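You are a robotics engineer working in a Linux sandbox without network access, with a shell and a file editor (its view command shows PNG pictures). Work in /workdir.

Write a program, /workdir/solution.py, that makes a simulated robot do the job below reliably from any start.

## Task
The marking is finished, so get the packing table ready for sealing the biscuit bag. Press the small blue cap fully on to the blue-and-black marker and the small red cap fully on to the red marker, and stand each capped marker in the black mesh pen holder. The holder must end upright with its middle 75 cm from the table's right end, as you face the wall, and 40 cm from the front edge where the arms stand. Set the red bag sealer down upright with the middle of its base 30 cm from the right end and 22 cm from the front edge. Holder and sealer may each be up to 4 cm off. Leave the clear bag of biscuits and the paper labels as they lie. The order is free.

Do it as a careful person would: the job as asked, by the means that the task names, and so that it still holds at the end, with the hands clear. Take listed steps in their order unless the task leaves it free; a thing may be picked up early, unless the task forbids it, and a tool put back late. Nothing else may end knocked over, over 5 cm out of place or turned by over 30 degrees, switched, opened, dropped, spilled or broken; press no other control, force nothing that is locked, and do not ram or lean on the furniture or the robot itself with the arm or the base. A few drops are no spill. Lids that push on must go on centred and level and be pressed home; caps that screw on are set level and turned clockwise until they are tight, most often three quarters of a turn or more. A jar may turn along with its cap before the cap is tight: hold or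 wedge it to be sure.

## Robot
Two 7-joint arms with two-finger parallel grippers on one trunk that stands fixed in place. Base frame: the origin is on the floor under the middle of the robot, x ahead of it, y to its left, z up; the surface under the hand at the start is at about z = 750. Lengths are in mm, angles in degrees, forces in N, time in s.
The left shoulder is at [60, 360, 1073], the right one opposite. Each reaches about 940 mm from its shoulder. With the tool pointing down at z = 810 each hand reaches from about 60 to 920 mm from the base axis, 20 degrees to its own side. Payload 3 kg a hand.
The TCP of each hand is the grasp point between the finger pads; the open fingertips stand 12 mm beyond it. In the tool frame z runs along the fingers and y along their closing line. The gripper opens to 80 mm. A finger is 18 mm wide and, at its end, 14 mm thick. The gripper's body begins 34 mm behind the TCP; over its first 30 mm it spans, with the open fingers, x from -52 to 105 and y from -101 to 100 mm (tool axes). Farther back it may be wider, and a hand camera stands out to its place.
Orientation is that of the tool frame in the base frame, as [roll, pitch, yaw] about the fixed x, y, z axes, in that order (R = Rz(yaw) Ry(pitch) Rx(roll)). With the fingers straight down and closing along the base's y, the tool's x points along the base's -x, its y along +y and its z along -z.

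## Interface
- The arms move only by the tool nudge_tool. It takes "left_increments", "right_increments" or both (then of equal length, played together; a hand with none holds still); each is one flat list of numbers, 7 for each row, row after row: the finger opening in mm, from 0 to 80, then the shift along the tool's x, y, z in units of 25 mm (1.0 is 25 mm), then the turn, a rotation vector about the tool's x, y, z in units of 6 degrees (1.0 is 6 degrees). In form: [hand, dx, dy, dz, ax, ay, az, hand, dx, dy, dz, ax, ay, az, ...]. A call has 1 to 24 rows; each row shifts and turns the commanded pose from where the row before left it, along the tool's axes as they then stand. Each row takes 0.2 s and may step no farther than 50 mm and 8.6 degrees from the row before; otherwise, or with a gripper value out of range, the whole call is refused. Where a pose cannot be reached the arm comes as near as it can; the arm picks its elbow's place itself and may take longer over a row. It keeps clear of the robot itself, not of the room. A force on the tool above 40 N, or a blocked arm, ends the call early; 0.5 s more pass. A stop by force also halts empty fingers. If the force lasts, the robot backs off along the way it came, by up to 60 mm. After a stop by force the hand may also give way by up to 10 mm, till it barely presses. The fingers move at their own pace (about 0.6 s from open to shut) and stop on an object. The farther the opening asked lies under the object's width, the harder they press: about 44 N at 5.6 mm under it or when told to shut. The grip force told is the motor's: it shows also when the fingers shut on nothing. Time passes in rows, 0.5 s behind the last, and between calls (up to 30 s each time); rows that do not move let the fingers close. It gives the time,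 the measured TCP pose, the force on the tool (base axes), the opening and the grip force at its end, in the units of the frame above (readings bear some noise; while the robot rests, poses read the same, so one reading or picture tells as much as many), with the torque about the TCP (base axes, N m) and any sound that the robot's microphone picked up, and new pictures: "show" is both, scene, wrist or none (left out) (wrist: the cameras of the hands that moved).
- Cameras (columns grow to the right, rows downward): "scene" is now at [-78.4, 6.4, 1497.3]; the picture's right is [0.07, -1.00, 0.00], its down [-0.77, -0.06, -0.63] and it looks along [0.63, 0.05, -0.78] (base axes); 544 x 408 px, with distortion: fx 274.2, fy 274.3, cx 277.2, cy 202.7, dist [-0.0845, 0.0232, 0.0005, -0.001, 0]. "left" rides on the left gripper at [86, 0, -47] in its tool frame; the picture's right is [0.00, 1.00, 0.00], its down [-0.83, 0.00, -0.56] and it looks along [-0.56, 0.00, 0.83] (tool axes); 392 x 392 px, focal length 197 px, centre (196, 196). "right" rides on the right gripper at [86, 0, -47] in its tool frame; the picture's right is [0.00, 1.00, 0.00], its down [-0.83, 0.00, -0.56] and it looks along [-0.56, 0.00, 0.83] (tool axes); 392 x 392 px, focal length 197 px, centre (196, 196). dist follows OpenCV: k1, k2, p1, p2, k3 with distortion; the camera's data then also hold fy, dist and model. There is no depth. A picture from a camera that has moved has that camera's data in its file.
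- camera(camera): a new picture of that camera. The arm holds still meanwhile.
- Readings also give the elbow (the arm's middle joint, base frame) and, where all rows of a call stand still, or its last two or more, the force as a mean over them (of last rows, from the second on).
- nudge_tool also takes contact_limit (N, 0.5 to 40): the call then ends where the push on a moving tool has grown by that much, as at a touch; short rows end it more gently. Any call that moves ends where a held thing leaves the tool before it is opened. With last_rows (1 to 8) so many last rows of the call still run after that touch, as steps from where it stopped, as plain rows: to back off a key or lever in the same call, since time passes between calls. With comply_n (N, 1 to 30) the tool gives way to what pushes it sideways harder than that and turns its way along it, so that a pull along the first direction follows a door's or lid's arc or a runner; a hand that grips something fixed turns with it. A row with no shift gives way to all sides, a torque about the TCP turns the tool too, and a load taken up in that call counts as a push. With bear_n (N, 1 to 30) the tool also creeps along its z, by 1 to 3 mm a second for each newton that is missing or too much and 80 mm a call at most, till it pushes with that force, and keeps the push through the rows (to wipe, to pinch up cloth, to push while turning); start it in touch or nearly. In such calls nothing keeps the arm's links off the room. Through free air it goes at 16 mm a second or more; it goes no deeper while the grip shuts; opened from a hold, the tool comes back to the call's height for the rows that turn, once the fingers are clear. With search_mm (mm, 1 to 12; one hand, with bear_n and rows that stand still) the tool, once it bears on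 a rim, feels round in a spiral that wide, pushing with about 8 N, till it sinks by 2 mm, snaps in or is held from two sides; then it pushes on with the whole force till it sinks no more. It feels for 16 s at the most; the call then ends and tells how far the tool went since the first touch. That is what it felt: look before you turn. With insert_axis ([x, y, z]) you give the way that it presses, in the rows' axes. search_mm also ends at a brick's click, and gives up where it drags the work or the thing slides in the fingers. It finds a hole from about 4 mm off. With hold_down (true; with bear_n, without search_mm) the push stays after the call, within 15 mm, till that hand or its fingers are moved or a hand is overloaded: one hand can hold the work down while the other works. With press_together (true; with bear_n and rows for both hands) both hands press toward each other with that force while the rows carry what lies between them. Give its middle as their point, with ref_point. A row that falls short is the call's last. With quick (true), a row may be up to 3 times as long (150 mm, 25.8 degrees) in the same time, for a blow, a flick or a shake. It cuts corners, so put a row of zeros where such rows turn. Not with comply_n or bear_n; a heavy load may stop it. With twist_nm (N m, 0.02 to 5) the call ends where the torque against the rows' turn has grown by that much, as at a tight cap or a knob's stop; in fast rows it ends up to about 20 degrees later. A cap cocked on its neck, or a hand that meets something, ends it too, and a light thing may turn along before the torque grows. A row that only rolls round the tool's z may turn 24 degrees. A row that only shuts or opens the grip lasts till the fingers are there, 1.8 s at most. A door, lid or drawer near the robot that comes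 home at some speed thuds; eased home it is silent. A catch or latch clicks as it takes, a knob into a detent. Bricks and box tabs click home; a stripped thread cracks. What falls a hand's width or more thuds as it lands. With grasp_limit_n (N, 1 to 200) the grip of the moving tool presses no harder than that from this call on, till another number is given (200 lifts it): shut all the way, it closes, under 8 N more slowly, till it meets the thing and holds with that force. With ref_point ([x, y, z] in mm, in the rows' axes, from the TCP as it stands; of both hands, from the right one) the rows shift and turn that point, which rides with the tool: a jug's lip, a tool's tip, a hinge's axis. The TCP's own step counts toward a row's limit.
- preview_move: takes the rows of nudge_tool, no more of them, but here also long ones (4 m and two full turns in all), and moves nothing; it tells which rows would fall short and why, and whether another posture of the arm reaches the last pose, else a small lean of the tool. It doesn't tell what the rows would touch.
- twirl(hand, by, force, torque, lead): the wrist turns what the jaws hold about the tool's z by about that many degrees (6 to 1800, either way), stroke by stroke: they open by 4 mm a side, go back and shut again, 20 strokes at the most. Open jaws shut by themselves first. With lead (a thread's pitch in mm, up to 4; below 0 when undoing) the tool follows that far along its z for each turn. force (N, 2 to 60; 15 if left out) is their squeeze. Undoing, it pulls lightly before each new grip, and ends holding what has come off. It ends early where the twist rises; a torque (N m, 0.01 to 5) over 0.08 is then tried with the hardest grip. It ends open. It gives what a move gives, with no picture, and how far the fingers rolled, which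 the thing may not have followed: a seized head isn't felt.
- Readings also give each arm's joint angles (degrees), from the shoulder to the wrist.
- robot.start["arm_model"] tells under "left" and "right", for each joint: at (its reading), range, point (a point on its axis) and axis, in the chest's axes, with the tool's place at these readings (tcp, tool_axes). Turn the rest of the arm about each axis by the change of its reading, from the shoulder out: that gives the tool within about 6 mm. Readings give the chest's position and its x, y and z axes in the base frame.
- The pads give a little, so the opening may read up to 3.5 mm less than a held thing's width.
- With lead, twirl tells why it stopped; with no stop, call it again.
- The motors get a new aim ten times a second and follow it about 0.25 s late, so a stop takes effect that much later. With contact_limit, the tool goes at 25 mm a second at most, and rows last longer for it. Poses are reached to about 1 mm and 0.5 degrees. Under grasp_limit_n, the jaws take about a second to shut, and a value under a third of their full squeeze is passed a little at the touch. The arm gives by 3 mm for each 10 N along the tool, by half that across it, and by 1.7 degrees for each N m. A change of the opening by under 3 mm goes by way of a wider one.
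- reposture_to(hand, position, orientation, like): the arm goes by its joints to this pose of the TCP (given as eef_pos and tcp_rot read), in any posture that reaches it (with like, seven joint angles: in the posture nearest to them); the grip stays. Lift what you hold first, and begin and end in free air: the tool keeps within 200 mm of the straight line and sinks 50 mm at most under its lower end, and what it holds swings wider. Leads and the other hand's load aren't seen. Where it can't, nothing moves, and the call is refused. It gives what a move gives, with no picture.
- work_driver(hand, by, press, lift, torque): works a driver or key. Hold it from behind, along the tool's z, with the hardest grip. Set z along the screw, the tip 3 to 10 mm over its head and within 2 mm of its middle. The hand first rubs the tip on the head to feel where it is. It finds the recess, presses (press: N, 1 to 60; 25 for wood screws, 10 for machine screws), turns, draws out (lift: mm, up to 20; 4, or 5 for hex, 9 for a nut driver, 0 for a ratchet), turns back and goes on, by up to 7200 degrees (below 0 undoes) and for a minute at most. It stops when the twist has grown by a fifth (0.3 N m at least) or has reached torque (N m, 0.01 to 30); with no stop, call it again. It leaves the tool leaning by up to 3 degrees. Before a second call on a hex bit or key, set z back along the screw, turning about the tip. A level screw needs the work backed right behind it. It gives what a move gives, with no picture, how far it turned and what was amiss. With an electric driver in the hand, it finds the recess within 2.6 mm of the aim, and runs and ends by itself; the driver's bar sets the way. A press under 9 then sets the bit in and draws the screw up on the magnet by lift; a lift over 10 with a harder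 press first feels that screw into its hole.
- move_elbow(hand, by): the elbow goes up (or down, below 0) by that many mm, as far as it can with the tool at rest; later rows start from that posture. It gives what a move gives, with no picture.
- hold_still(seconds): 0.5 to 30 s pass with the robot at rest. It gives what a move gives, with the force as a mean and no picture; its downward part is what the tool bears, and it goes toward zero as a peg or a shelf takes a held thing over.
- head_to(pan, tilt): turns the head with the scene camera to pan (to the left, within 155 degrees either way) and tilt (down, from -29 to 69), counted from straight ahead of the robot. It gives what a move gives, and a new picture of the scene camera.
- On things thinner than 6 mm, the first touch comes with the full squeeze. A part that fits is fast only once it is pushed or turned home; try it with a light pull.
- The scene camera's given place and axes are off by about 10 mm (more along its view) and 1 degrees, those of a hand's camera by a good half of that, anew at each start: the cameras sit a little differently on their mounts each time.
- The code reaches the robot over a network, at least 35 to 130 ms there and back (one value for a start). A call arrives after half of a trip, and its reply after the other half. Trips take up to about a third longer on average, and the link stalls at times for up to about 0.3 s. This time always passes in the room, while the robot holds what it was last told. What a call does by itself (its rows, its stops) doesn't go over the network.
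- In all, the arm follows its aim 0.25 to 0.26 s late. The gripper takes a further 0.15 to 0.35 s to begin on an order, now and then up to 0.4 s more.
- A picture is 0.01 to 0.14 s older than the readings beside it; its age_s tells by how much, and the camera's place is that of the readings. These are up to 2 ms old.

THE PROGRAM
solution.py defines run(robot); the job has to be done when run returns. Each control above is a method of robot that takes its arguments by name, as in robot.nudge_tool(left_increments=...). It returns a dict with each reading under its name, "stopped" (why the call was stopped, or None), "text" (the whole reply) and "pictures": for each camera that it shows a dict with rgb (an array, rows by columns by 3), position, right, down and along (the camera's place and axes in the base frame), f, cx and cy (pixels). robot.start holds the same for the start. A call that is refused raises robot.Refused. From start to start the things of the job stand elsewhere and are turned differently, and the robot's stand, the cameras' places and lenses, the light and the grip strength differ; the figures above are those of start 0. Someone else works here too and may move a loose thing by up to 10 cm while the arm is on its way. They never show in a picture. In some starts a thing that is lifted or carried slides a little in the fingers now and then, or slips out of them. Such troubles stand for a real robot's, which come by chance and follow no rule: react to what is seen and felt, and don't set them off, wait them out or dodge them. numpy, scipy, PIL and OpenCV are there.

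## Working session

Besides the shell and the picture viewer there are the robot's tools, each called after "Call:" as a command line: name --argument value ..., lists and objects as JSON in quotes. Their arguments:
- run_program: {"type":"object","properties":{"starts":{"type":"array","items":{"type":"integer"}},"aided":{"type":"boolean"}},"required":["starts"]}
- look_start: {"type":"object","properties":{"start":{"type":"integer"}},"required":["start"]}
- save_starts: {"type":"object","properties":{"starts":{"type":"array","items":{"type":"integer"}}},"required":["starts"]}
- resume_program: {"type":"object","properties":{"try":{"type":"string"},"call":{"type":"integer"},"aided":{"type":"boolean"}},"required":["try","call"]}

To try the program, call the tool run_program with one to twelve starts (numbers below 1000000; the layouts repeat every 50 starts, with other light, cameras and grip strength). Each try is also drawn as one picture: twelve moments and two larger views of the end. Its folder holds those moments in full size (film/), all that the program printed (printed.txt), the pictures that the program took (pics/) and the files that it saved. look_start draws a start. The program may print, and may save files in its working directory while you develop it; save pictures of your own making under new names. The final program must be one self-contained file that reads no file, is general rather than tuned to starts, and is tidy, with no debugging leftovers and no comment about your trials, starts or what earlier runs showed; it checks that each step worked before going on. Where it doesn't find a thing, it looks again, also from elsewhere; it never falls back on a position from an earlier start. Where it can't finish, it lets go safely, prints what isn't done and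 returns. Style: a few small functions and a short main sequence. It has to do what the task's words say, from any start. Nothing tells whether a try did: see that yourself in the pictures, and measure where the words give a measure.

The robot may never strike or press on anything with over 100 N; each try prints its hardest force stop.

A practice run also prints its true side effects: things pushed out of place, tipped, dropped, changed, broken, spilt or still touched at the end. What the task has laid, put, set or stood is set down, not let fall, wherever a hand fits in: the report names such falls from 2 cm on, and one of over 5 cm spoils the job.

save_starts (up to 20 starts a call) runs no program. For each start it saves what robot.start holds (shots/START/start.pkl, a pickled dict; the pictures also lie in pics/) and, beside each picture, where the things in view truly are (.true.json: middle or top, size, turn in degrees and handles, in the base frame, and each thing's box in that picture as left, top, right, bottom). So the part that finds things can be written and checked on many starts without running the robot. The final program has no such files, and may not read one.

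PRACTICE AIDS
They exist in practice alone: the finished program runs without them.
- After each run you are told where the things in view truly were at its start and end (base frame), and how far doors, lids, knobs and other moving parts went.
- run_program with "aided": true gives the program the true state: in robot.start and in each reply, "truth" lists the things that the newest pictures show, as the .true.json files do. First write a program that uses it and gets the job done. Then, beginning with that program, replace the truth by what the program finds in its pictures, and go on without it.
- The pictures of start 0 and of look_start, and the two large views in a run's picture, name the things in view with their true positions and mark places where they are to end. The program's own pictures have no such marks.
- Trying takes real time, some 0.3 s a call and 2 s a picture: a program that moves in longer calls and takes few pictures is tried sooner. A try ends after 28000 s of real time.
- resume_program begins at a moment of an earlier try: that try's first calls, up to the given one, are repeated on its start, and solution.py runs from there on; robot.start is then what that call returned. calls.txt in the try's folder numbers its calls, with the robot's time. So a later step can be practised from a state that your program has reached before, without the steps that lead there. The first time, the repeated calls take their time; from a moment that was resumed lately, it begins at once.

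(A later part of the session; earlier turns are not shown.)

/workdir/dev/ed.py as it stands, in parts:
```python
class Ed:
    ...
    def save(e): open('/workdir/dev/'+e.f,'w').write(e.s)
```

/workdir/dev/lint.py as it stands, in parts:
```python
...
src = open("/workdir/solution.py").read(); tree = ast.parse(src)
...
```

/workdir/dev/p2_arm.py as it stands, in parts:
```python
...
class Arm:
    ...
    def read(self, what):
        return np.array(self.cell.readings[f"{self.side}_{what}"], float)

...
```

View /workdir/runs/049_start980828/film.png

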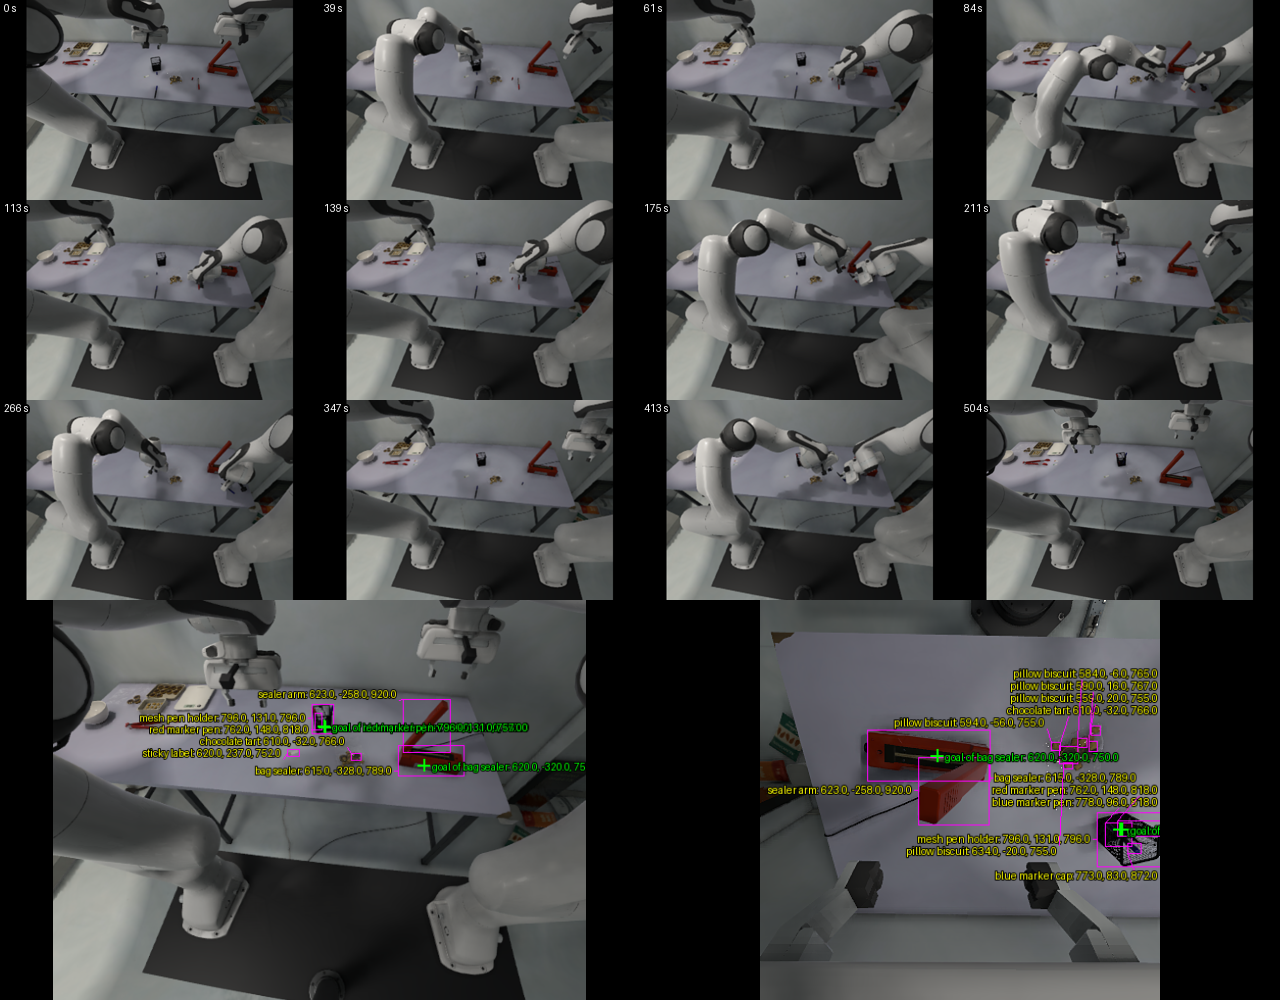

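View /workdir/runs/049_start952366/film.png

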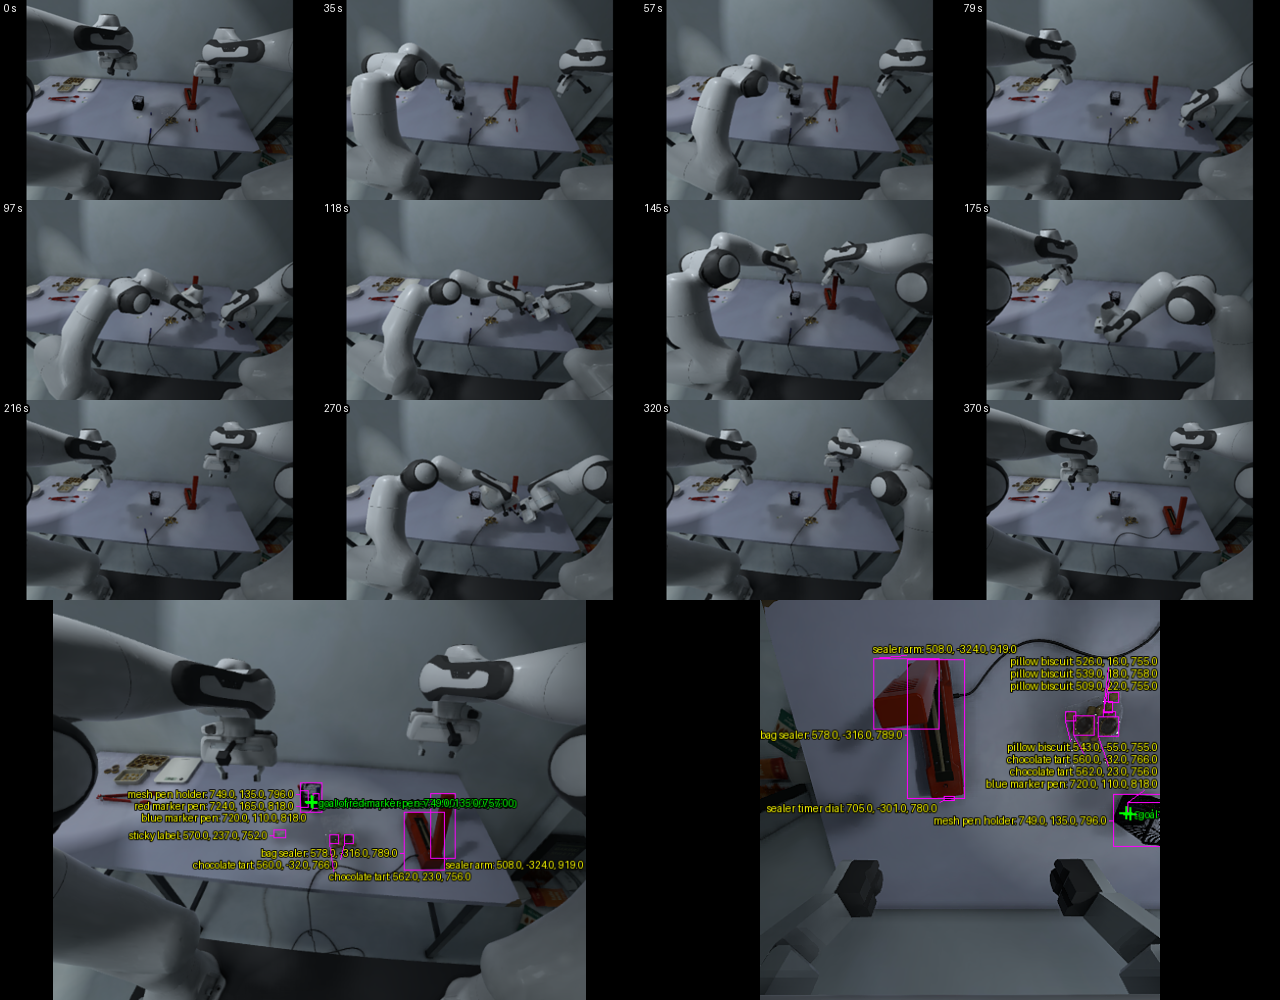

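```bash
cd /workdir && ls runs/049_start980828/pics | grep png | tr '\n' ' '; echo; ls runs/049_start952366/pics | grep png | tr '\n' ' '; echo
cat > tmp/sheet.py <<'E'
import sys,glob,os
from PIL import Image,ImageDraw
run,a,b,out=sys.argv[1],int(sys.argv[2]),int(sys.argv[3]),sys.argv[4]
fs=[f for f in sorted(glob.glob(run+'/pics/*.png')) if 'scene' not in f][a:b]
S=int(sys.argv[5]) if len(sys.argv)>5 else 260
C=6
im=Image.new('RGB',(S*C,S*((len(fs)+C-1)//C)))
for i,f in enumerate(fs):
    t=Image.open(f).convert('RGB').resize((S,S),Image.LANCZOS)
    ImageDraw.Draw(t).text((3,3),os.path.basename(f)[:-4],fill=(255,255,0))
    im.paste(t,(S*(i%C),S*(i//C)))
im.save(out)
E
python tmp/sheet.py runs/049_start980828 6 30 tmp/s049a.png; python tmp/sheet.py runs/049_start980828 30 54 tmp/s049b.png; grep -v "nudge_tool" runs/049_start980828/calls.txt | tr '\n' ';'
```

```text
000_left.png 000_right.png 000_scene.png 002_right.png 004_right.png 007_left.png 009_left.png 013_left.png 026_left.png 030_right.png 044_left.png 069_right.png 071_right.png 073_left.png 076_left.png 080_right.png 091_left.png 105_left.png 107_left.png 108_right.png 128_right.png 129_left.png 135_right.png 136_left.png 140_right.png 151_left.png 162_left.png 164_left.png 165_right.png 187_right.png 189_right.png 191_left.png 193_left.png 198_right.png 206_left.png 220_left.png 222_left.png 223_right.png 238_right.png 239_left.png 245_right.png 246_left.png 252_right.png 264_right.png 266_right.png 268_right.png 270_left.png 272_left.png 
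000_left.png 000_right.png 000_scene.png 002_right.png 004_right.png 007_left.png 009_left.png 013_left.png 029_left.png 033_right.png 046_left.png 063_left.png 065_left.png 066_right.png 087_right.png 088_left.png 097_right.png 098_left.png 102_right.png 121_right.png 123_right.png 125_left.png 127_left.png 132_right.png 144_left.png 156_left.png 158_left.png 159_right.png 181_right.png 182_left.png 189_right.png 190_left.png 194_right.png 210_right.png 212_right.png 214_right.png 217_left.png 219_left.png 
2 2.6 s camera;4 4.8 s camera;6 7.9 s camera;8 10.2 s camera;11 30.9 s camera;21 51.4 s camera;24 58.7 s camera;34 77.5 s camera;44 95.3 s reposture_to;51 119.1 s reposture_to;53 121.4 s camera;55 124.4 s camera;57 127.1 s camera;59 130.0 s camera;62 138.6 s camera;71 156.2 s camera;83 176.1 s camera;85 177.3 s camera;86 177.5 s camera;99 203.0 s reposture_to;103 214.1 s camera;104 214.2 s camera;109 226.6 s camera;110 226.8 s camera;113 235.9 s camera;123 255.9 s camera;133 274.0 s camera;135 275.3 s camera;136 275.5 s camera;144 303.0 s reposture_to;152 345.2 s reposture_to;154 347.4 s camera;156 349.6 s camera;158 352.5 s camera;160 354.7 s camera;164 372.6 s camera;171 391.0 s camera;184 412.6 s camera;186 413.8 s camera;187 414.0 s camera;201 440.2 s camera;202 440.3 s camera;208 453.6 s camera;209 453.8 s camera;212 463.0 s reposture_to;214 466.9 s camera;225 492.4 s camera;227 496.5 s camera;229 498.7 s camera;231 501.5 s camera;233 503.9 s camera;
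```

View /workdir/tmp/s049a.png

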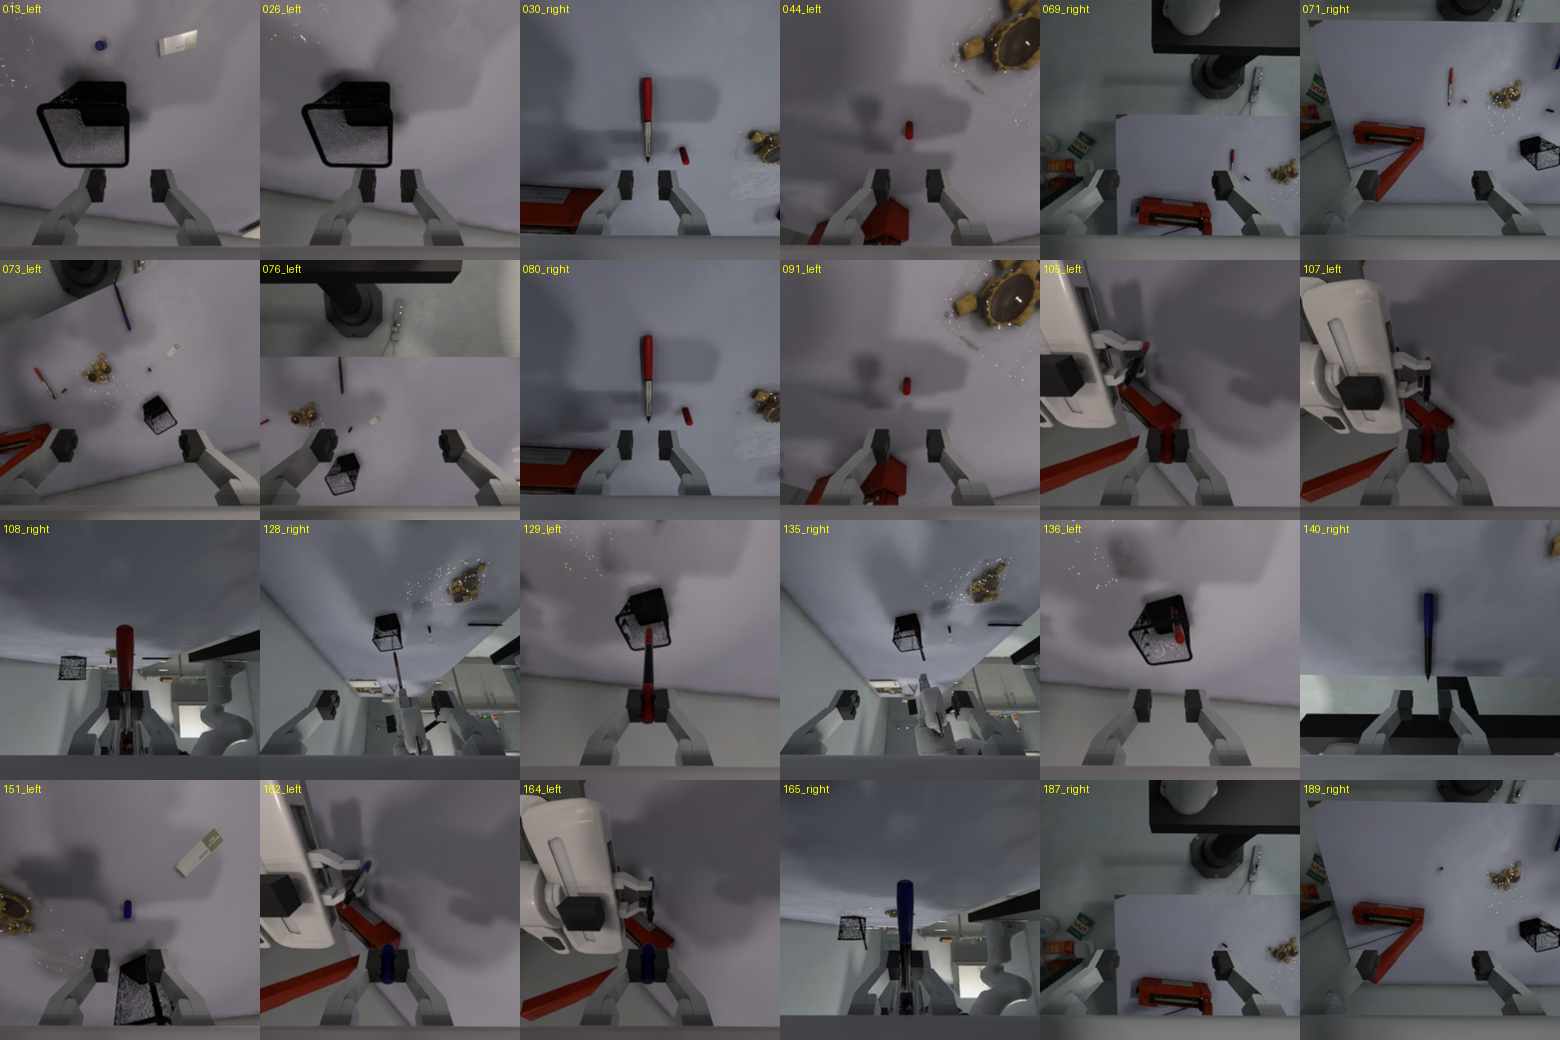

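View /workdir/tmp/s049b.png

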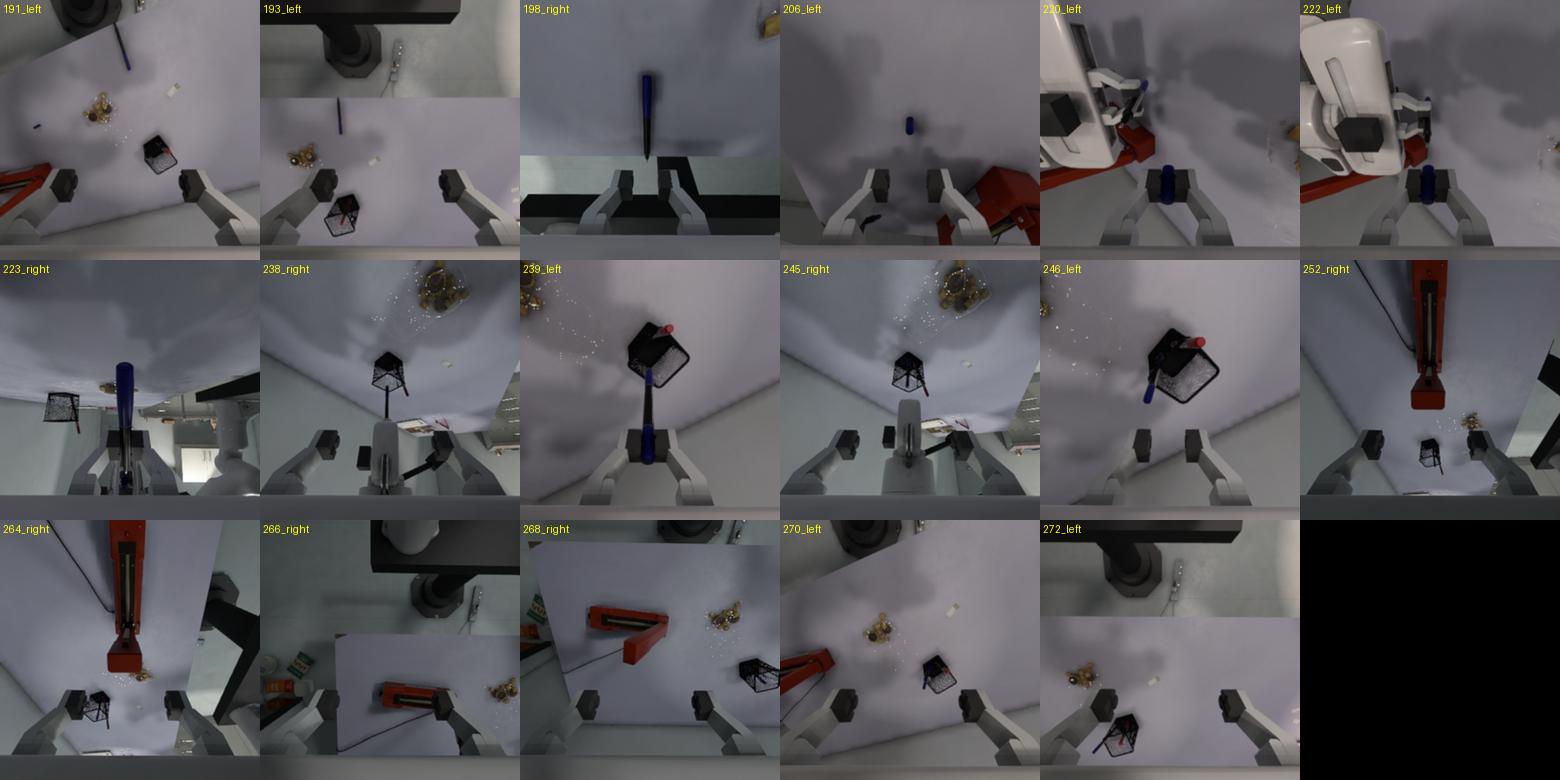

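```bash
cd /workdir && sed -n 30,46p runs/049_start980828/calls.txt; echo; sed -n 130,146p runs/049_start980828/calls.txt; echo; sed -n 78,100p runs/049_start952366/calls.txt; cat dev/tail.py; cat dev/build.sh; cat runs/049_start980828/pics/164_left.json | head -40
```

```text
30 69.2 s nudge_tool
31 70.5 s nudge_tool
32 72.3 s nudge_tool
33 77.4 s nudge_tool
34 77.5 s camera
35 78.6 s nudge_tool
36 79.4 s nudge_tool
37 83.7 s nudge_tool
38 85.1 s nudge_tool
39 87.1 s nudge_tool
40 88.3 s nudge_tool
41 89.4 s nudge_tool
42 93.5 s nudge_tool
43 94.3 s nudge_tool
44 95.3 s reposture_to
45 98.0 s nudge_tool
46 107.2 s nudge_tool

130 269.8 s nudge_tool
131 272.9 s nudge_tool
132 273.9 s nudge_tool
133 274.0 s camera
134 275.2 s nudge_tool
135 275.3 s camera
136 275.5 s camera
137 279.2 s nudge_tool
138 288.8 s nudge_tool
139 292.8 s nudge_tool
140 294.8 s nudge_tool
141 296.6 s nudge_tool
142 300.8 s nudge_tool
143 301.6 s nudge_tool
144 303.0 s reposture_to
145 305.6 s nudge_tool
146 329.0 s nudge_tool

78 157.1 s camera
79 160.4 s nudge_tool
80 166.0 s nudge_tool
81 166.1 s camera
82 167.2 s nudge_tool
83 168.0 s nudge_tool
84 171.0 s nudge_tool
85 172.6 s nudge_tool
86 173.4 s nudge_tool
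87 175.4 s nudge_tool
88 178.1 s nudge_tool
89 180.1 s nudge_tool
90 181.5 s nudge_tool
91 183.9 s nudge_tool
92 185.5 s reposture_to
93 191.1 s nudge_tool
94 193.6 s nudge_tool
95 194.5 s reposture_to
96 196.6 s nudge_tool
97 196.7 s camera
98 199.5 s nudge_tool
99 199.6 s camera
100 202.3 s nudge_tool


# ---------------------------------------------------------------- development only
import pickle as _pickle, time as _time, traceback as _tb
np.set_printoptions(precision=1, suppress=True, linewidth=170)
_run = run
WATCH = True


class _Spy:
    def __init__(self, robot):
        self._r, self.start, self.Refused, self.log = robot, robot.start, robot.Refused, []
        self.truth = {t["name"]: t for t in robot.start.get("truth", [])}

    cell, last, faults, shifts = None, {}, [], []

    def watch(self, kw, reply):
        for arm in (self.cell.left, self.cell.right):
            if arm.load and arm.side + "_increments" in kw:
                tr = {t["name"]: t for t in self._r.camera(camera=arm.side).get("truth") or []}
                t = tr.get(_NAMES[arm.load.name])
                tool = pose(reply[arm.side + "_eef_pos"], Rotation.from_euler("xyz", reply[arm.side + "_tcp_rot"], True).as_rotvec(True))
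                if t:
                    p = place(inv(tool), t["centre"])
                    key = arm.side, arm.load.name
                    ref = self.last.get(key, place(arm.hold, Z * {"holder": 46, "sealer": 39}.get(arm.load.kind, 0)))
                    if norm(p - ref) > ({"cap": 2.4, "marker": 4.5}.get(arm.load.kind, 9)):
                        print(len(self.log), "SLID", key, ref, "->", p, "w", reply[arm.side + "_gripper_width"], "z", round(tool[2, 3]), "down", -tool[2, :3], t.get("tilt"))
                        ref = p
                    self.last[key] = ref

    def inject(self, kw):
        """a test of the recoveries: open the fingers on the way"""
        import inspect
        what, where, share = self.faults[0]
        stack = ">".join(f.function for f in inspect.stack()[::-1])
        for arm in (self.cell.left, self.cell.right):
            key = arm.side + "_increments"
            if arm.load and arm.load.name == what and where in stack and key in kw:
                rows = np.reshape(kw[key], (-1, 7))[:15]
                k = int(share * len(rows))
                rows = np.vstack([rows[:k], np.zeros((4, 7)), np.zeros((5, 7))])
                rows[k:k + 4, 0] = arm.load.width + 9
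                kw[key] = rows.ravel().tolist()
                print(len(self.log) + 1, "FAULT", self.faults.pop(0))

    def half(self, kw):
        """a test: one hand loses its thing in the press"""
        _, side, force = self.faults.pop(0)
        print(len(self.log) + 1, "FAULT half", side, force)
        r = self._r.nudge_tool(**dict(kw, contact_limit=force))
        self.cell.readings = r
        print("gap", gap_left(self.cell), [l for l in r["text"].splitlines() if "heard" in l])
        rows = np.zeros((13, 7))
        rows[:8, 0] = 24
        rows[5:8, 3] = -0.5
        return {side + "_increments": rows.ravel().tolist()}

    def __getattr__(self, name):
        def call(**kw):
            if name == "nudge_tool" and self.faults and self.faults[0][0] == "half":
                if kw.get("contact_limit") == 13 and (len(self.faults[0]) == 3):
                    kw = self.half(kw)
            elif name == "nudge_tool" and self.faults:
                self.inject(kw)
            try:
                reply = getattr(self._r, name)(**kw)
            except self.Refused as e:
                self.log.append((name, kw, str(e)))
                raise
            self.log.append((name, kw, dict(reply)))
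            for t in reply.get("truth") or []:
                self.truth[t["name"]] = t
            if WATCH and name == "nudge_tool" and self.cell and self.truth and type(self._r).__name__ != "Replay":
                self.watch(kw, reply)
            if reply.get("stopped") and "as much as was asked" not in reply["stopped"]:
                print(len(self.log), "STOP", reply["stopped"])
            heard = [l for l in reply.get("text", "").splitlines() if "heard" in l and "snap" not in l]
            if heard:
                print(len(self.log), heard)
            return reply
        return call


def run(robot):
    global SPY
    SPY = _Spy(robot)
    t0 = _time.process_time()
    plan = FAULTS.get(round(robot.start["left_eef_pos"][0] + 1000 * round(robot.start["right_eef_pos"][1])), [])
    SPY.faults, SPY.shifts = [f for f in plan if isinstance(f[1], str)], [f for f in plan if not isinstance(f[1], str)]
    try:
        _run(SPY)
    except Exception as e:
        print(len(SPY.log), "EXC", repr(e), ">".join(f"{x.name}" for x in _tb.extract_tb(e.__traceback__)[2:]), _tb.extract_tb(e.__traceback__)[-1].lineno)
        for cam in ("left", "right", "scene"):
            SPY.camera(camera=cam)
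    _pickle.dump((dict(robot.start), SPY.log), open("log.pkl", "wb"))
    print("calls", len(SPY.log), "pics", sum(n == "camera" for n, _, _ in SPY.log), "cpu", round(_time.process_time() - t0))


_NAMES = {'sealer': 'bag sealer', 'holder': 'mesh pen holder', 'blue marker': 'blue marker pen', 'red marker': 'red marker pen', 'blue cap': 'blue marker cap', 'red cap': 'red marker cap'}


def DBG(tag, arm, *a):
    n = len(SPY.log)
    if tag == 'cell':
        SPY.cell = arm
    elif tag == 'press' and a[2]:
        pass
    elif tag == 'floor' and abs(a[0]) < 4:
        pass
    elif tag == 'hold':
        t = SPY.truth.get(_NAMES[arm.load.name])
        d, T = inv(a[0]) @ arm.hold, arm.pose @ arm.hold
        if norm(d[:3, 3]) > 4 or norm(turn_between(np.eye(4), d)) > 3 or (t and norm(((T[:3, 3] - t['centre']) @ T[:3, :3])[:2]) > (3.5 if arm.load.capped else 1.8)):
          print(n, 'hold', arm.load.name, 'd', d[[0, 2], 3], round(turn_between(np.eye(4), d)[1], 1), *find_hold.dbg,
              *(('err', (T[:3, 3] - t['centre']) @ T[:3, :3]) if t else ()))
    elif tag == 'setback':
        print(n, 'SETBACK', a[0], '>'.join(x.name for x in _tb.extract_tb(a[0].__traceback__)[1:]))
    else:
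        print(n, tag, *[round(x, 1) if isinstance(x, float) else x for x in a], 'F', arm.read('force') @ arm.pose[:3, :3])


_do = do


def do(cell, thing):
    for shift in list(SPY.shifts):
        name, by, when = (*shift, shift[0])[:3]
        if when == 'put':
            SPY.shifts.remove(shift)
            arm = cell.left
            stand_by(cell.right)
            pick(arm, cell.things[name], True)
            arm.move(raised(arm.pose, 40))
            arm.move(pose(np.r_[place(cell.table, (*by, 0))[:2] - (arm.pose @ arm.hold)[:2, 3], 0]) @ arm.pose)
            arm.move(raised(arm.pose, -32), 4, contact_limit=3)
            let_go(arm)
            cell.things[name].pose = None
            raise Setback("PUT")
        if when.split()[0] == thing.name.split()[0] and cell.things[name].pose is not None:
            SPY.shifts.remove(shift)
            cell.put(cell.things[name], pose((*by, 0)) @ cell.things[name].pose)
            print(len(SPY.log), "SHIFT", name, by)
    return _do(cell, thing)


_bite = bite


def bite(hold):
    if SPY.faults and SPY.faults[0][:2] == ("bite", SPY.cell.right.load.name):
        print("FAULT", SPY.faults.pop(0))
        return 0
    if _bite(hold) < 3:
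        print("bite", round(_bite(hold), 1))
    return _bite(hold)


FAULTS = {}
cd /workdir; cat dev/p1_see.py dev/p2_arm.py dev/p3_job.py dev/tail.py > solution.py; python -m pyflakes solution.py 2>/dev/null | head; python -c "import solution"
{"position": [490.6, -182.3, 946.4], "right": [-0.0137, 0.7089, -0.7052], "down": [0.83, 0.4013, 0.3873], "along": [0.5576, -0.58, -0.5938], "f": 197.1, "cx": 196.0, "cy": 196.0, "age_s": 0.077}
```

```bash
cd /workdir && cp solution.py tmp/solution_clean_049.py
cat > solution.py <<'E'
def run(robot):
    s = robot.start
    print([l for l in s["text"].splitlines() if any(w in l for w in ("heard", "stopped", "width", "eef_pos", "_force"))], s.get("stopped"))
E
```

```text
(no output)
```

Call:
resume_program --try "049_start980828" --call 38

```text
start 980828: the program ran to its end; ended at 85 s after 0 calls; force stops 0; side effects: red marker is still touched; picture: runs/050_start980828/film.png
truly, at the start (base frame, mm): mesh pen holder middle [728.0, 167.0, 796.0], turned 18.0 degrees; packing table top [740.0, 50.0, 750.0], turned -90.0 degrees; blue marker pen middle [455.0, 130.0, 755.0], turned -90.0 degrees; red marker pen middle [585.0, -200.0, 755.0], turned -90.0 degrees; bag sealer middle [743.0, -405.0, 789.0], turned -96.0 degrees; blue marker cap middle [650.0, 150.0, 763.0], turned -90.0 degrees; sticky label middle [620.0, 237.0, 752.0], turned -59.0 degrees; backing paper middle [620.0, 237.0, 750.0], turned -59.0 degrees; pillow biscuit middle [590.0, 16.0, 767.0], turned 23.0 degrees; pillow biscuit middle [559.0, 20.0, 755.0], turned -69.0 degrees; chocolate tart middle [604.0, 18.0, 756.0], turned -72.0 degrees; pillow biscuit middle [577.0, 15.0, 755.0], turned 16.0 degrees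; pillow biscuit middle [584.0, -6.0, 765.0], turned 32.0 degrees; sealer arm middle [750.0, -335.0, 919.0], turned to 0.1 degrees (shut 0.0, open 70.0); pillow biscuit middle [582.0, 0.0, 755.0], turned 27.0 degrees; pillow biscuit middle [637.0, 4.0, 755.0], turned -52.0 degrees
truly, at the end (base frame, mm): mesh pen holder middle [796.0, 131.0, 796.0], turned 18.0 degrees; packing table top [740.0, 50.0, 750.0], turned -90.0 degrees; blue marker pen middle [455.0, 130.0, 755.0], turned -90.0 degrees; red marker pen middle [521.0, -400.0, 809.0], turned -45.0 degrees; bag sealer middle [743.0, -405.0, 789.0], turned -96.0 degrees; red marker cap middle [620.0, -150.0, 763.0], turned -90.0 degrees; pillow biscuit middle [594.0, -56.0, 755.0], turned -102.0 degrees; chocolate tart middle [610.0, -32.0, 766.0], turned -33.0 degrees; pillow biscuit middle [634.0, -20.0, 755.0], turned -60.0 degrees; pillow biscuit middle [584.0, -17.0, 755.0], turned -3.0 degrees; pillow biscuit middle [604.0, -10.0, 755.0], turned 20.0 degrees; pillow biscuit middle [622.0, -5.0, 755.0], turned -2.0 degrees; pillow biscuit middle [584.0, -6.0, 765.0], turned 32.0 degrees; biscuit bag middle [657.0, 1.0, 755.0]; pillow biscuit middle [637.0, 4.0, 755.0], turned -52.0 degrees; pillow biscuit middle [582.0, 0.0, 755.0], turned 27.0 degrees
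truly, parts that move: sealer arm turns from 0 (shut) to 70 (open) degrees: 0.1 at the start, 0.1 to 0.1 on the way, 0.1 at the end
['left_eef_pos: [620.1, -148.9, 768.5]', 'left_force: [0.3, -0.2, 0.6]', 'left_gripper_width: 27.7', 'left_grip_force: 0.0', 'right_eef_pos: [521.7, -399.3, 816.6]', 'right_force: [0.3, 0.4, 0.1]', 'right_gripper_width: 8.5', 'right_grip_force: 37.0'] None
```

Call:
resume_program --try "049_start980828" --call 39

```text
start 980828: the program ran to its end; ended at 87 s after 0 calls; force stops 0; side effects: red marker is still touched; red marker/cap is still touched; picture: runs/051_start980828/film.png
truly, at the start (base frame, mm): mesh pen holder middle [728.0, 167.0, 796.0], turned 18.0 degrees; packing table top [740.0, 50.0, 750.0], turned -90.0 degrees; blue marker pen middle [455.0, 130.0, 755.0], turned -90.0 degrees; red marker pen middle [585.0, -200.0, 755.0], turned -90.0 degrees; bag sealer middle [743.0, -405.0, 789.0], turned -96.0 degrees; blue marker cap middle [650.0, 150.0, 763.0], turned -90.0 degrees; sticky label middle [620.0, 237.0, 752.0], turned -59.0 degrees; backing paper middle [620.0, 237.0, 750.0], turned -59.0 degrees; pillow biscuit middle [590.0, 16.0, 767.0], turned 23.0 degrees; pillow biscuit middle [559.0, 20.0, 755.0], turned -69.0 degrees; chocolate tart middle [604.0, 18.0, 756.0], turned -72.0 degrees; pillow biscuit middle [577.0, 15.0, 755.0], turned 16.0 degrees; pillow biscuit middle [584.0, -6.0, 765.0], turned 32.0 degrees; sealer arm middle [750.0, -335.0, 919.0], turned to 0.1 degrees (shut 0.0, open 70.0); pillow biscuit middle [582.0, 0.0, 755.0], turned 27.0 degrees; pillow biscuit middle [637.0, 4.0, 755.0], turned -52.0 degrees
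truly, at the end (base frame, mm): mesh pen holder middle [796.0, 131.0, 796.0], turned 18.0 degrees; packing table top [740.0, 50.0, 750.0], turned -90.0 degrees; blue marker pen middle [455.0, 130.0, 755.0], turned -90.0 degrees; red marker pen middle [521.0, -400.0, 809.0], turned -45.0 degrees; bag sealer middle [743.0, -405.0, 789.0], turned -96.0 degrees; red marker cap middle [621.0, -149.0, 764.0], turned -91.0 degrees; pillow biscuit middle [594.0, -56.0, 755.0], turned -102.0 degrees; chocolate tart middle [610.0, -32.0, 766.0], turned -33.0 degrees; biscuit bag middle [657.0, 1.0, 755.0]; chocolate tart middle [604.0, 18.0, 756.0], turned -72.0 degrees; sealer arm middle [750.0, -335.0, 919.0], turned to 0.1 degrees (shut 0.0, open 70.0)
truly, parts that move: sealer arm turns from 0 (shut) to 70 (open) degrees: 0.1 at the start, 0.1 to 0.1 on the way, 0.1 at the end
['left_eef_pos: [620.1, -148.9, 768.6]', 'left_force: [0.3, -0.2, 0.6]', 'left_gripper_width: 10.1', 'left_grip_force: 36.7', 'right_eef_pos: [521.7, -399.3, 816.7]', 'right_force: [0.7, -0.3, -0.3]', 'right_gripper_width: 8.6', 'right_grip_force: 36.9'] None
```

Call:
resume_program --try "049_start952366" --call 86

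```text
start 952366: the program ran to its end; ended at 175 s after 0 calls; force stops 0; side effects: marker is still touched; sealer cord is still touched; picture: runs/052_start952366/film.png
truly, at the start (base frame, mm): mesh pen holder middle [676.0, 265.0, 796.0], turned 175.0 degrees; packing table top [690.0, 50.0, 750.0], turned -90.0 degrees; blue marker pen middle [404.0, 128.0, 755.0], turned -87.0 degrees; red marker pen middle [535.0, -200.0, 755.0], turned -90.0 degrees; bag sealer middle [808.0, -167.0, 789.0], turned 6.0 degrees; sealer arm middle [738.0, -175.0, 919.0], turned to 0.1 degrees (shut 0.0, open 70.0); red marker cap middle [570.0, -150.0, 763.0], turned -90.0 degrees; pillow biscuit middle [544.0, -56.0, 755.0], turned -102.0 degrees; chocolate tart middle [560.0, -32.0, 766.0], turned -32.0 degrees; pillow biscuit middle [534.0, -6.0, 765.0], turned 32.0 degrees; sticky label middle [570.0, 237.0, 752.0], turned -59.0 degrees; pillow biscuit middle [584.0, -20.0, 755.0], turned -60.0 degrees; pillow biscuit middle [534.0, -17.0, 755.0], turned -3.0 degrees; pillow biscuit middle [554.0, -10.0, 755.0], turned 20.0 degrees; pillow biscuit middle [572.0, -5.0, 755.0], turned -2.0 degrees; pillow biscuit middle [540.0, 16.0, 767.0], turned 23.0 degrees
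truly, at the end (base frame, mm): mesh pen holder middle [749.0, 135.0, 796.0], turned 175.0 degrees; packing table top [690.0, 50.0, 750.0], turned -90.0 degrees; blue marker pen middle [405.0, 133.0, 755.0], turned -80.0 degrees; red marker pen middle [724.0, 166.0, 818.0], turned -26.0 degrees; bag sealer middle [808.0, -167.0, 789.0], turned 6.0 degrees; pillow biscuit middle [509.0, 21.0, 755.0], turned -71.0 degrees; pillow biscuit middle [527.0, 15.0, 755.0], turned 16.0 degrees; pillow biscuit middle [540.0, 16.0, 767.0], turned 22.0 degrees; pillow biscuit middle [532.0, 0.0, 755.0], turned 27.0 degrees; chocolate tart middle [553.0, 18.0, 756.0], turned -73.0 degrees; pillow biscuit middle [534.0, -6.0, 765.0], turned 32.0 degrees; blue marker cap middle [600.0, 150.0, 763.0], turned -90.0 degrees; sticky label middle [570.0, 237.0, 752.0], turned -59.0 degrees; pillow biscuit middle [554.0, -10.0, 755.0], turned 20.0 degrees; pillow biscuit middle [571.0, -5.0, 755.0], turned -2.0 degrees; pillow biscuit middle [587.0, 4.0, 755.0], turned -52.0 degrees
truly, parts that move: sealer arm turns from 0 (shut) to 70 (open) degrees: 0.1 at the start, 0.1 to 0.1 on the way, 0.1 at the end
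['left_eef_pos: [522.3, 404.2, 1099.2]', 'left_force: [0.3, 0.5, -0.2]', 'left_gripper_width: 26.0', 'left_grip_force: 0.1', 'right_eef_pos: [403.0, 128.5, 768.0]', 'right_force: [-0.2, -0.2, -0.3]', 'right_gripper_width: 20.9', 'right_grip_force: 0.4'] None
```

```bash
cd /workdir && cp tmp/solution_clean_049.py solution.py && wc solution.py && ls -d runs/05*
```

```text
 1365  8118 63706 solution.py
runs/050_start980828
runs/051_start980828
runs/052_start952366
```

```bash
cd /workdir && cmp solution.py tmp/solution_clean_049.py && cmp solution.py runs/049_start980828/solution.py && echo "clean file in place" && ls -d runs/05*
```

```text
clean file in place
runs/050_start980828
runs/051_start980828
runs/052_start952366
```

```bash
cd /workdir && cat > solution.py <<'E'
def run(robot):
    s = robot.start
    print([l for l in s["text"].splitlines() if any(w in l for w in ("heard", "stopped", "width", "eef_pos", "tcp_rot"))], s.get("stopped"))
E
```

```text
(no output)
```

Call:
resume_program --try "049_start980828" --call 40

```text
start 980828: the program ran to its end; ended at 88 s after 0 calls; force stops 0; side effects: red marker is still touched; red marker/cap is still touched; picture: runs/053_start980828/film.png
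truly, at the start (base frame, mm): mesh pen holder middle [728.0, 167.0, 796.0], turned 18.0 degrees; packing table top [740.0, 50.0, 750.0], turned -90.0 degrees; blue marker pen middle [455.0, 130.0, 755.0], turned -90.0 degrees; red marker pen middle [585.0, -200.0, 755.0], turned -90.0 degrees; bag sealer middle [743.0, -405.0, 789.0], turned -96.0 degrees; blue marker cap middle [650.0, 150.0, 763.0], turned -90.0 degrees; sticky label middle [620.0, 237.0, 752.0], turned -59.0 degrees; backing paper middle [620.0, 237.0, 750.0], turned -59.0 degrees; pillow biscuit middle [590.0, 16.0, 767.0], turned 23.0 degrees; pillow biscuit middle [559.0, 20.0, 755.0], turned -69.0 degrees; chocolate tart middle [604.0, 18.0, 756.0], turned -72.0 degrees; pillow biscuit middle [577.0, 15.0, 755.0], turned 16.0 degrees; pillow biscuit middle [584.0, -6.0, 765.0], turned 32.0 degrees; sealer arm middle [750.0, -335.0, 919.0], turned to 0.1 degrees (shut 0.0, open 70.0); pillow biscuit middle [582.0, 0.0, 755.0], turned 27.0 degrees; pillow biscuit middle [637.0, 4.0, 755.0], turned -52.0 degrees
truly, at the end (base frame, mm): mesh pen holder middle [796.0, 131.0, 796.0], turned 18.0 degrees; packing table top [740.0, 50.0, 750.0], turned -90.0 degrees; blue marker pen middle [455.0, 130.0, 755.0], turned -90.0 degrees; red marker pen middle [521.0, -400.0, 809.0], turned -45.0 degrees; bag sealer middle [743.0, -405.0, 789.0], turned -96.0 degrees; red marker cap middle [621.0, -149.0, 786.0], turned -91.0 degrees; pillow biscuit middle [594.0, -56.0, 755.0], turned -102.0 degrees; chocolate tart middle [610.0, -32.0, 766.0], turned -33.0 degrees; biscuit bag middle [657.0, 1.0, 755.0]; chocolate tart middle [604.0, 18.0, 756.0], turned -72.0 degrees; sealer arm middle [750.0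, -335.0, 919.0], turned to 0.1 degrees (shut 0.0, open 70.0)
truly, parts that move: sealer arm turns from 0 (shut) to 70 (open) degrees: 0.1 at the start, 0.1 to 0.1 on the way, 0.1 at the end
['left_eef_pos: [620.3, -149.0, 790.8]', 'left_tcp_rot: [-180.0, -0.1, 140.3]', 'left_gripper_width: 10.0', 'right_eef_pos: [521.7, -399.3, 816.6]', 'right_tcp_rot: [180.0, 0.1, -135.1]', 'right_gripper_width: 8.5'] None
```

Call:
resume_program --try "049_start980828" --call 134

```text
start 980828: the program ran to its end; ended at 274 s after 0 calls; force stops 0; side effects: marker is still touched; picture: runs/054_start980828/film.png
truly, at the start (base frame, mm): mesh pen holder middle [728.0, 167.0, 796.0], turned 18.0 degrees; packing table top [740.0, 50.0, 750.0], turned -90.0 degrees; blue marker pen middle [455.0, 130.0, 755.0], turned -90.0 degrees; red marker pen middle [585.0, -200.0, 755.0], turned -90.0 degrees; bag sealer middle [743.0, -405.0, 789.0], turned -96.0 degrees; blue marker cap middle [650.0, 150.0, 763.0], turned -90.0 degrees; sticky label middle [620.0, 237.0, 752.0], turned -59.0 degrees; backing paper middle [620.0, 237.0, 750.0], turned -59.0 degrees; pillow biscuit middle [590.0, 16.0, 767.0], turned 23.0 degrees; pillow biscuit middle [559.0, 20.0, 755.0], turned -69.0 degrees; chocolate tart middle [604.0, 18.0, 756.0], turned -72.0 degrees; pillow biscuit middle [577.0, 15.0, 755.0], turned 16.0 degrees; pillow biscuit middle [584.0, -6.0, 765.0], turned 32.0 degrees; sealer arm middle [750.0, -335.0, 919.0], turned to 0.1 degrees (shut 0.0, open 70.0); pillow biscuit middle [582.0, 0.0, 755.0], turned 27.0 degrees; pillow biscuit middle [637.0, 4.0, 755.0], turned -52.0 degrees
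truly, at the end (base frame, mm): mesh pen holder middle [796.0, 131.0, 796.0], turned 18.0 degrees; packing table top [740.0, 50.0, 750.0], turned -90.0 degrees; blue marker pen middle [575.0, -290.0, 834.0], turned -166.0 degrees; red marker pen middle [576.0, -301.0, 755.0], turned -1.0 degrees; bag sealer middle [743.0, -405.0, 789.0], turned -96.0 degrees; sealer arm middle [750.0, -335.0, 919.0], turned to 0.1 degrees (shut 0.0, open 70.0); pillow biscuit middle [594.0, -56.0, 755.0], turned -102.0 degrees; chocolate tart middle [610.0, -32.0, 766.0], turned -33.0 degrees; pillow biscuit middle [619.0, -39.0, 755.0], turned -11.0 degrees; pillow biscuit middle [634.0, -20.0, 755.0], turned -60.0 degrees; biscuit bag middle [657.0, 1.0, 755.0]; chocolate tart middle [604.0, 18.0, 756.0], turned -72.0 degrees
truly, parts that move: sealer arm turns from 0 (shut) to 70 (open) degrees: 0.1 at the start, 0.1 to 0.1 on the way, 0.1 at the end
['left_eef_pos: [579.7, -202.6, 931.7]', 'left_tcp_rot: [-135.4, -0.5, -179.0]', 'left_gripper_width: 0.1', 'right_eef_pos: [574.9, -294.6, 842.8]', 'right_tcp_rot: [179.5, 44.9, -90.0]', 'right_gripper_width: 8.3'] None
```

Call:
resume_program --try "049_start952366" --call 88

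```text
start 952366: the program ran to its end; ended at 179 s after 0 calls; force stops 0; side effects: marker is still touched; picture: runs/055_start952366/film.png
truly, at the start (base frame, mm): mesh pen holder middle [676.0, 265.0, 796.0], turned 175.0 degrees; packing table top [690.0, 50.0, 750.0], turned -90.0 degrees; blue marker pen middle [404.0, 128.0, 755.0], turned -87.0 degrees; red marker pen middle [535.0, -200.0, 755.0], turned -90.0 degrees; bag sealer middle [808.0, -167.0, 789.0], turned 6.0 degrees; sealer arm middle [738.0, -175.0, 919.0], turned to 0.1 degrees (shut 0.0, open 70.0); red marker cap middle [570.0, -150.0, 763.0], turned -90.0 degrees; pillow biscuit middle [544.0, -56.0, 755.0], turned -102.0 degrees; chocolate tart middle [560.0, -32.0, 766.0], turned -32.0 degrees; pillow biscuit middle [534.0, -6.0, 765.0], turned 32.0 degrees; sticky label middle [570.0, 237.0, 752.0], turned -59.0 degrees; pillow biscuit middle [584.0, -20.0, 755.0], turned -60.0 degrees; pillow biscuit middle [534.0, -17.0, 755.0], turned -3.0 degrees; pillow biscuit middle [554.0, -10.0, 755.0], turned 20.0 degrees; pillow biscuit middle [572.0, -5.0, 755.0], turned -2.0 degrees; pillow biscuit middle [540.0, 16.0, 767.0], turned 23.0 degrees
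truly, at the end (base frame, mm): mesh pen holder middle [749.0, 135.0, 796.0], turned 175.0 degrees; packing table top [690.0, 50.0, 750.0], turned -90.0 degrees; blue marker pen middle [404.0, 157.0, 755.0], turned -86.0 degrees; red marker pen middle [724.0, 166.0, 818.0], turned -26.0 degrees; bag sealer middle [808.0, -167.0, 789.0], turned 6.0 degrees; sticky label middle [570.0, 237.0, 752.0], turned -59.0 degrees; blue marker cap middle [600.0, 150.0, 763.0], turned -90.0 degrees; chocolate tart middle [554.0, 19.0, 756.0], turned -76.0 degrees; chocolate tart middle [560.0, -32.0, 766.0], turned -33.0 degrees; biscuit bag middle [608.0, 1.0, 755.0]; red marker cap middle [714.0, 175.0, 873.0], turned -71.0 degrees
truly, parts that move: sealer arm turns from 0 (shut) to 70 (open) degrees: 0.1 at the start, 0.1 to 0.1 on the way, 0.1 at the end
['left_eef_pos: [522.3, 404.2, 1099.2]', 'left_tcp_rot: [-179.7, 0.2, 134.9]', 'left_gripper_width: 26.0', 'right_eef_pos: [400.9, 156.4, 768.4]', 'right_tcp_rot: [-179.8, -0.1, 3.6]', 'right_gripper_width: 8.0'] None
```

```bash
cd /workdir && cp tmp/solution_clean_049.py solution.py && cmp solution.py runs/049_start980828/solution.py && echo "clean file in place"
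```

```text
clean file in place
```

```bash
cd /workdir && cat dev/final.py && grep -n -B12 -A12 "except (Setback, robot.Refused)" dev/p3_job.py; for d in runs/049_*; do echo "$d cameras $(grep -c camera $d/calls.txt) repostures $(grep -c reposture $d/calls.txt)"; done
```

```text
"""Build the clean solution.py from the three parts."""
import re
src = "".join(open(f"/workdir/dev/{p}.py").read() for p in ("p1_see", "p2_arm", "p3_job"))
lines = [l for l in src.splitlines() if not re.match(r"\s*(DBG\(|[a-z_]+\.dbg = |before = right\.hold, left\.hold$)", l)]
src = "\n".join(lines).rstrip() + "\n"
src = src.replace(" as setback:", ":")
open("/workdir/solution.py", "w").write(src)
629-    for _ in range(ROUNDS):
630-        try:
631-            if troubled:
632-                recover(cell)
633-                troubled = False
634-            survey(cell)
635-            work = [thing for thing in undone(cell) if tries[thing] < TRIES]
636-            if not work:
637-                break
638-            for thing in sorted(work, key=lambda thing: tries[thing] // 3):
639-                tries[thing] += 1
640-                do(cell, thing)
641:        except (Setback, robot.Refused) as setback:
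642-            DBG('setback', cell.left, setback)
643-            troubled = True
644-    if troubled:
645-        with suppress(Setback, robot.Refused):
646-            recover(cell)
647-    left_over = ", ".join(thing.name for thing in undone(cell))
648-    print(f"Not done: {left_over}." if left_over else "The table is ready.")
runs/049_start121663 cameras 30 repostures 1
runs/049_start408291 cameras 30 repostures 1
runs/049_start497726 cameras 30 repostures 1
runs/049_start540133 cameras 30 repostures 3
runs/049_start629146 cameras 30 repostures 2
runs/049_start671255 cameras 30 repostures 1
runs/049_start744099 cameras 30 repostures 2
runs/049_start898207 cameras 30 repostures 1
runs/049_start952366 cameras 35 repostures 3
runs/049_start980828 cameras 45 repostures 6
```

```bash
cd /workdir && python - <<'E'
p='dev/p3_job.py'
s=open(p).read()
old="""            DBG('setback', cell.left, setback)
            troubled = True
"""
new="""            DBG('setback', cell.left, setback)
            print(f"Looking again: {setback}.")
            troubled = True
"""
assert s.count(old)==1
open(p,'w').write(s.replace(old,new))
p='dev/final.py'
s=open(p).read()
open(p,'w').write(s.replace('src = src.replace(" as setback:", ":")\n',''))
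E
python dev/final.py && python dev/lint.py && diff tmp/solution_clean_049.py solution.py; cp solution.py tmp/solution_clean_056.py; python -c "import solution"
```

```text
unused top: ['run']
unused methods: []
attrs never read: []
unused in pick {'G'}
undefined in run {'setback'}
longest: [(28, 'pick'), (25, 'fit'), (23, 'stand_marker'), (23, 'outline'), (22, 'run'), (22, 'grasps'), (21, 'press_cap_on'), (21, 'find')] 131
long lines: []
1359c1359,1360
<         except (Setback, robot.Refused):
---
>         except (Setback, robot.Refused) as setback:
>             print(f"Looking again: {setback}.")
```

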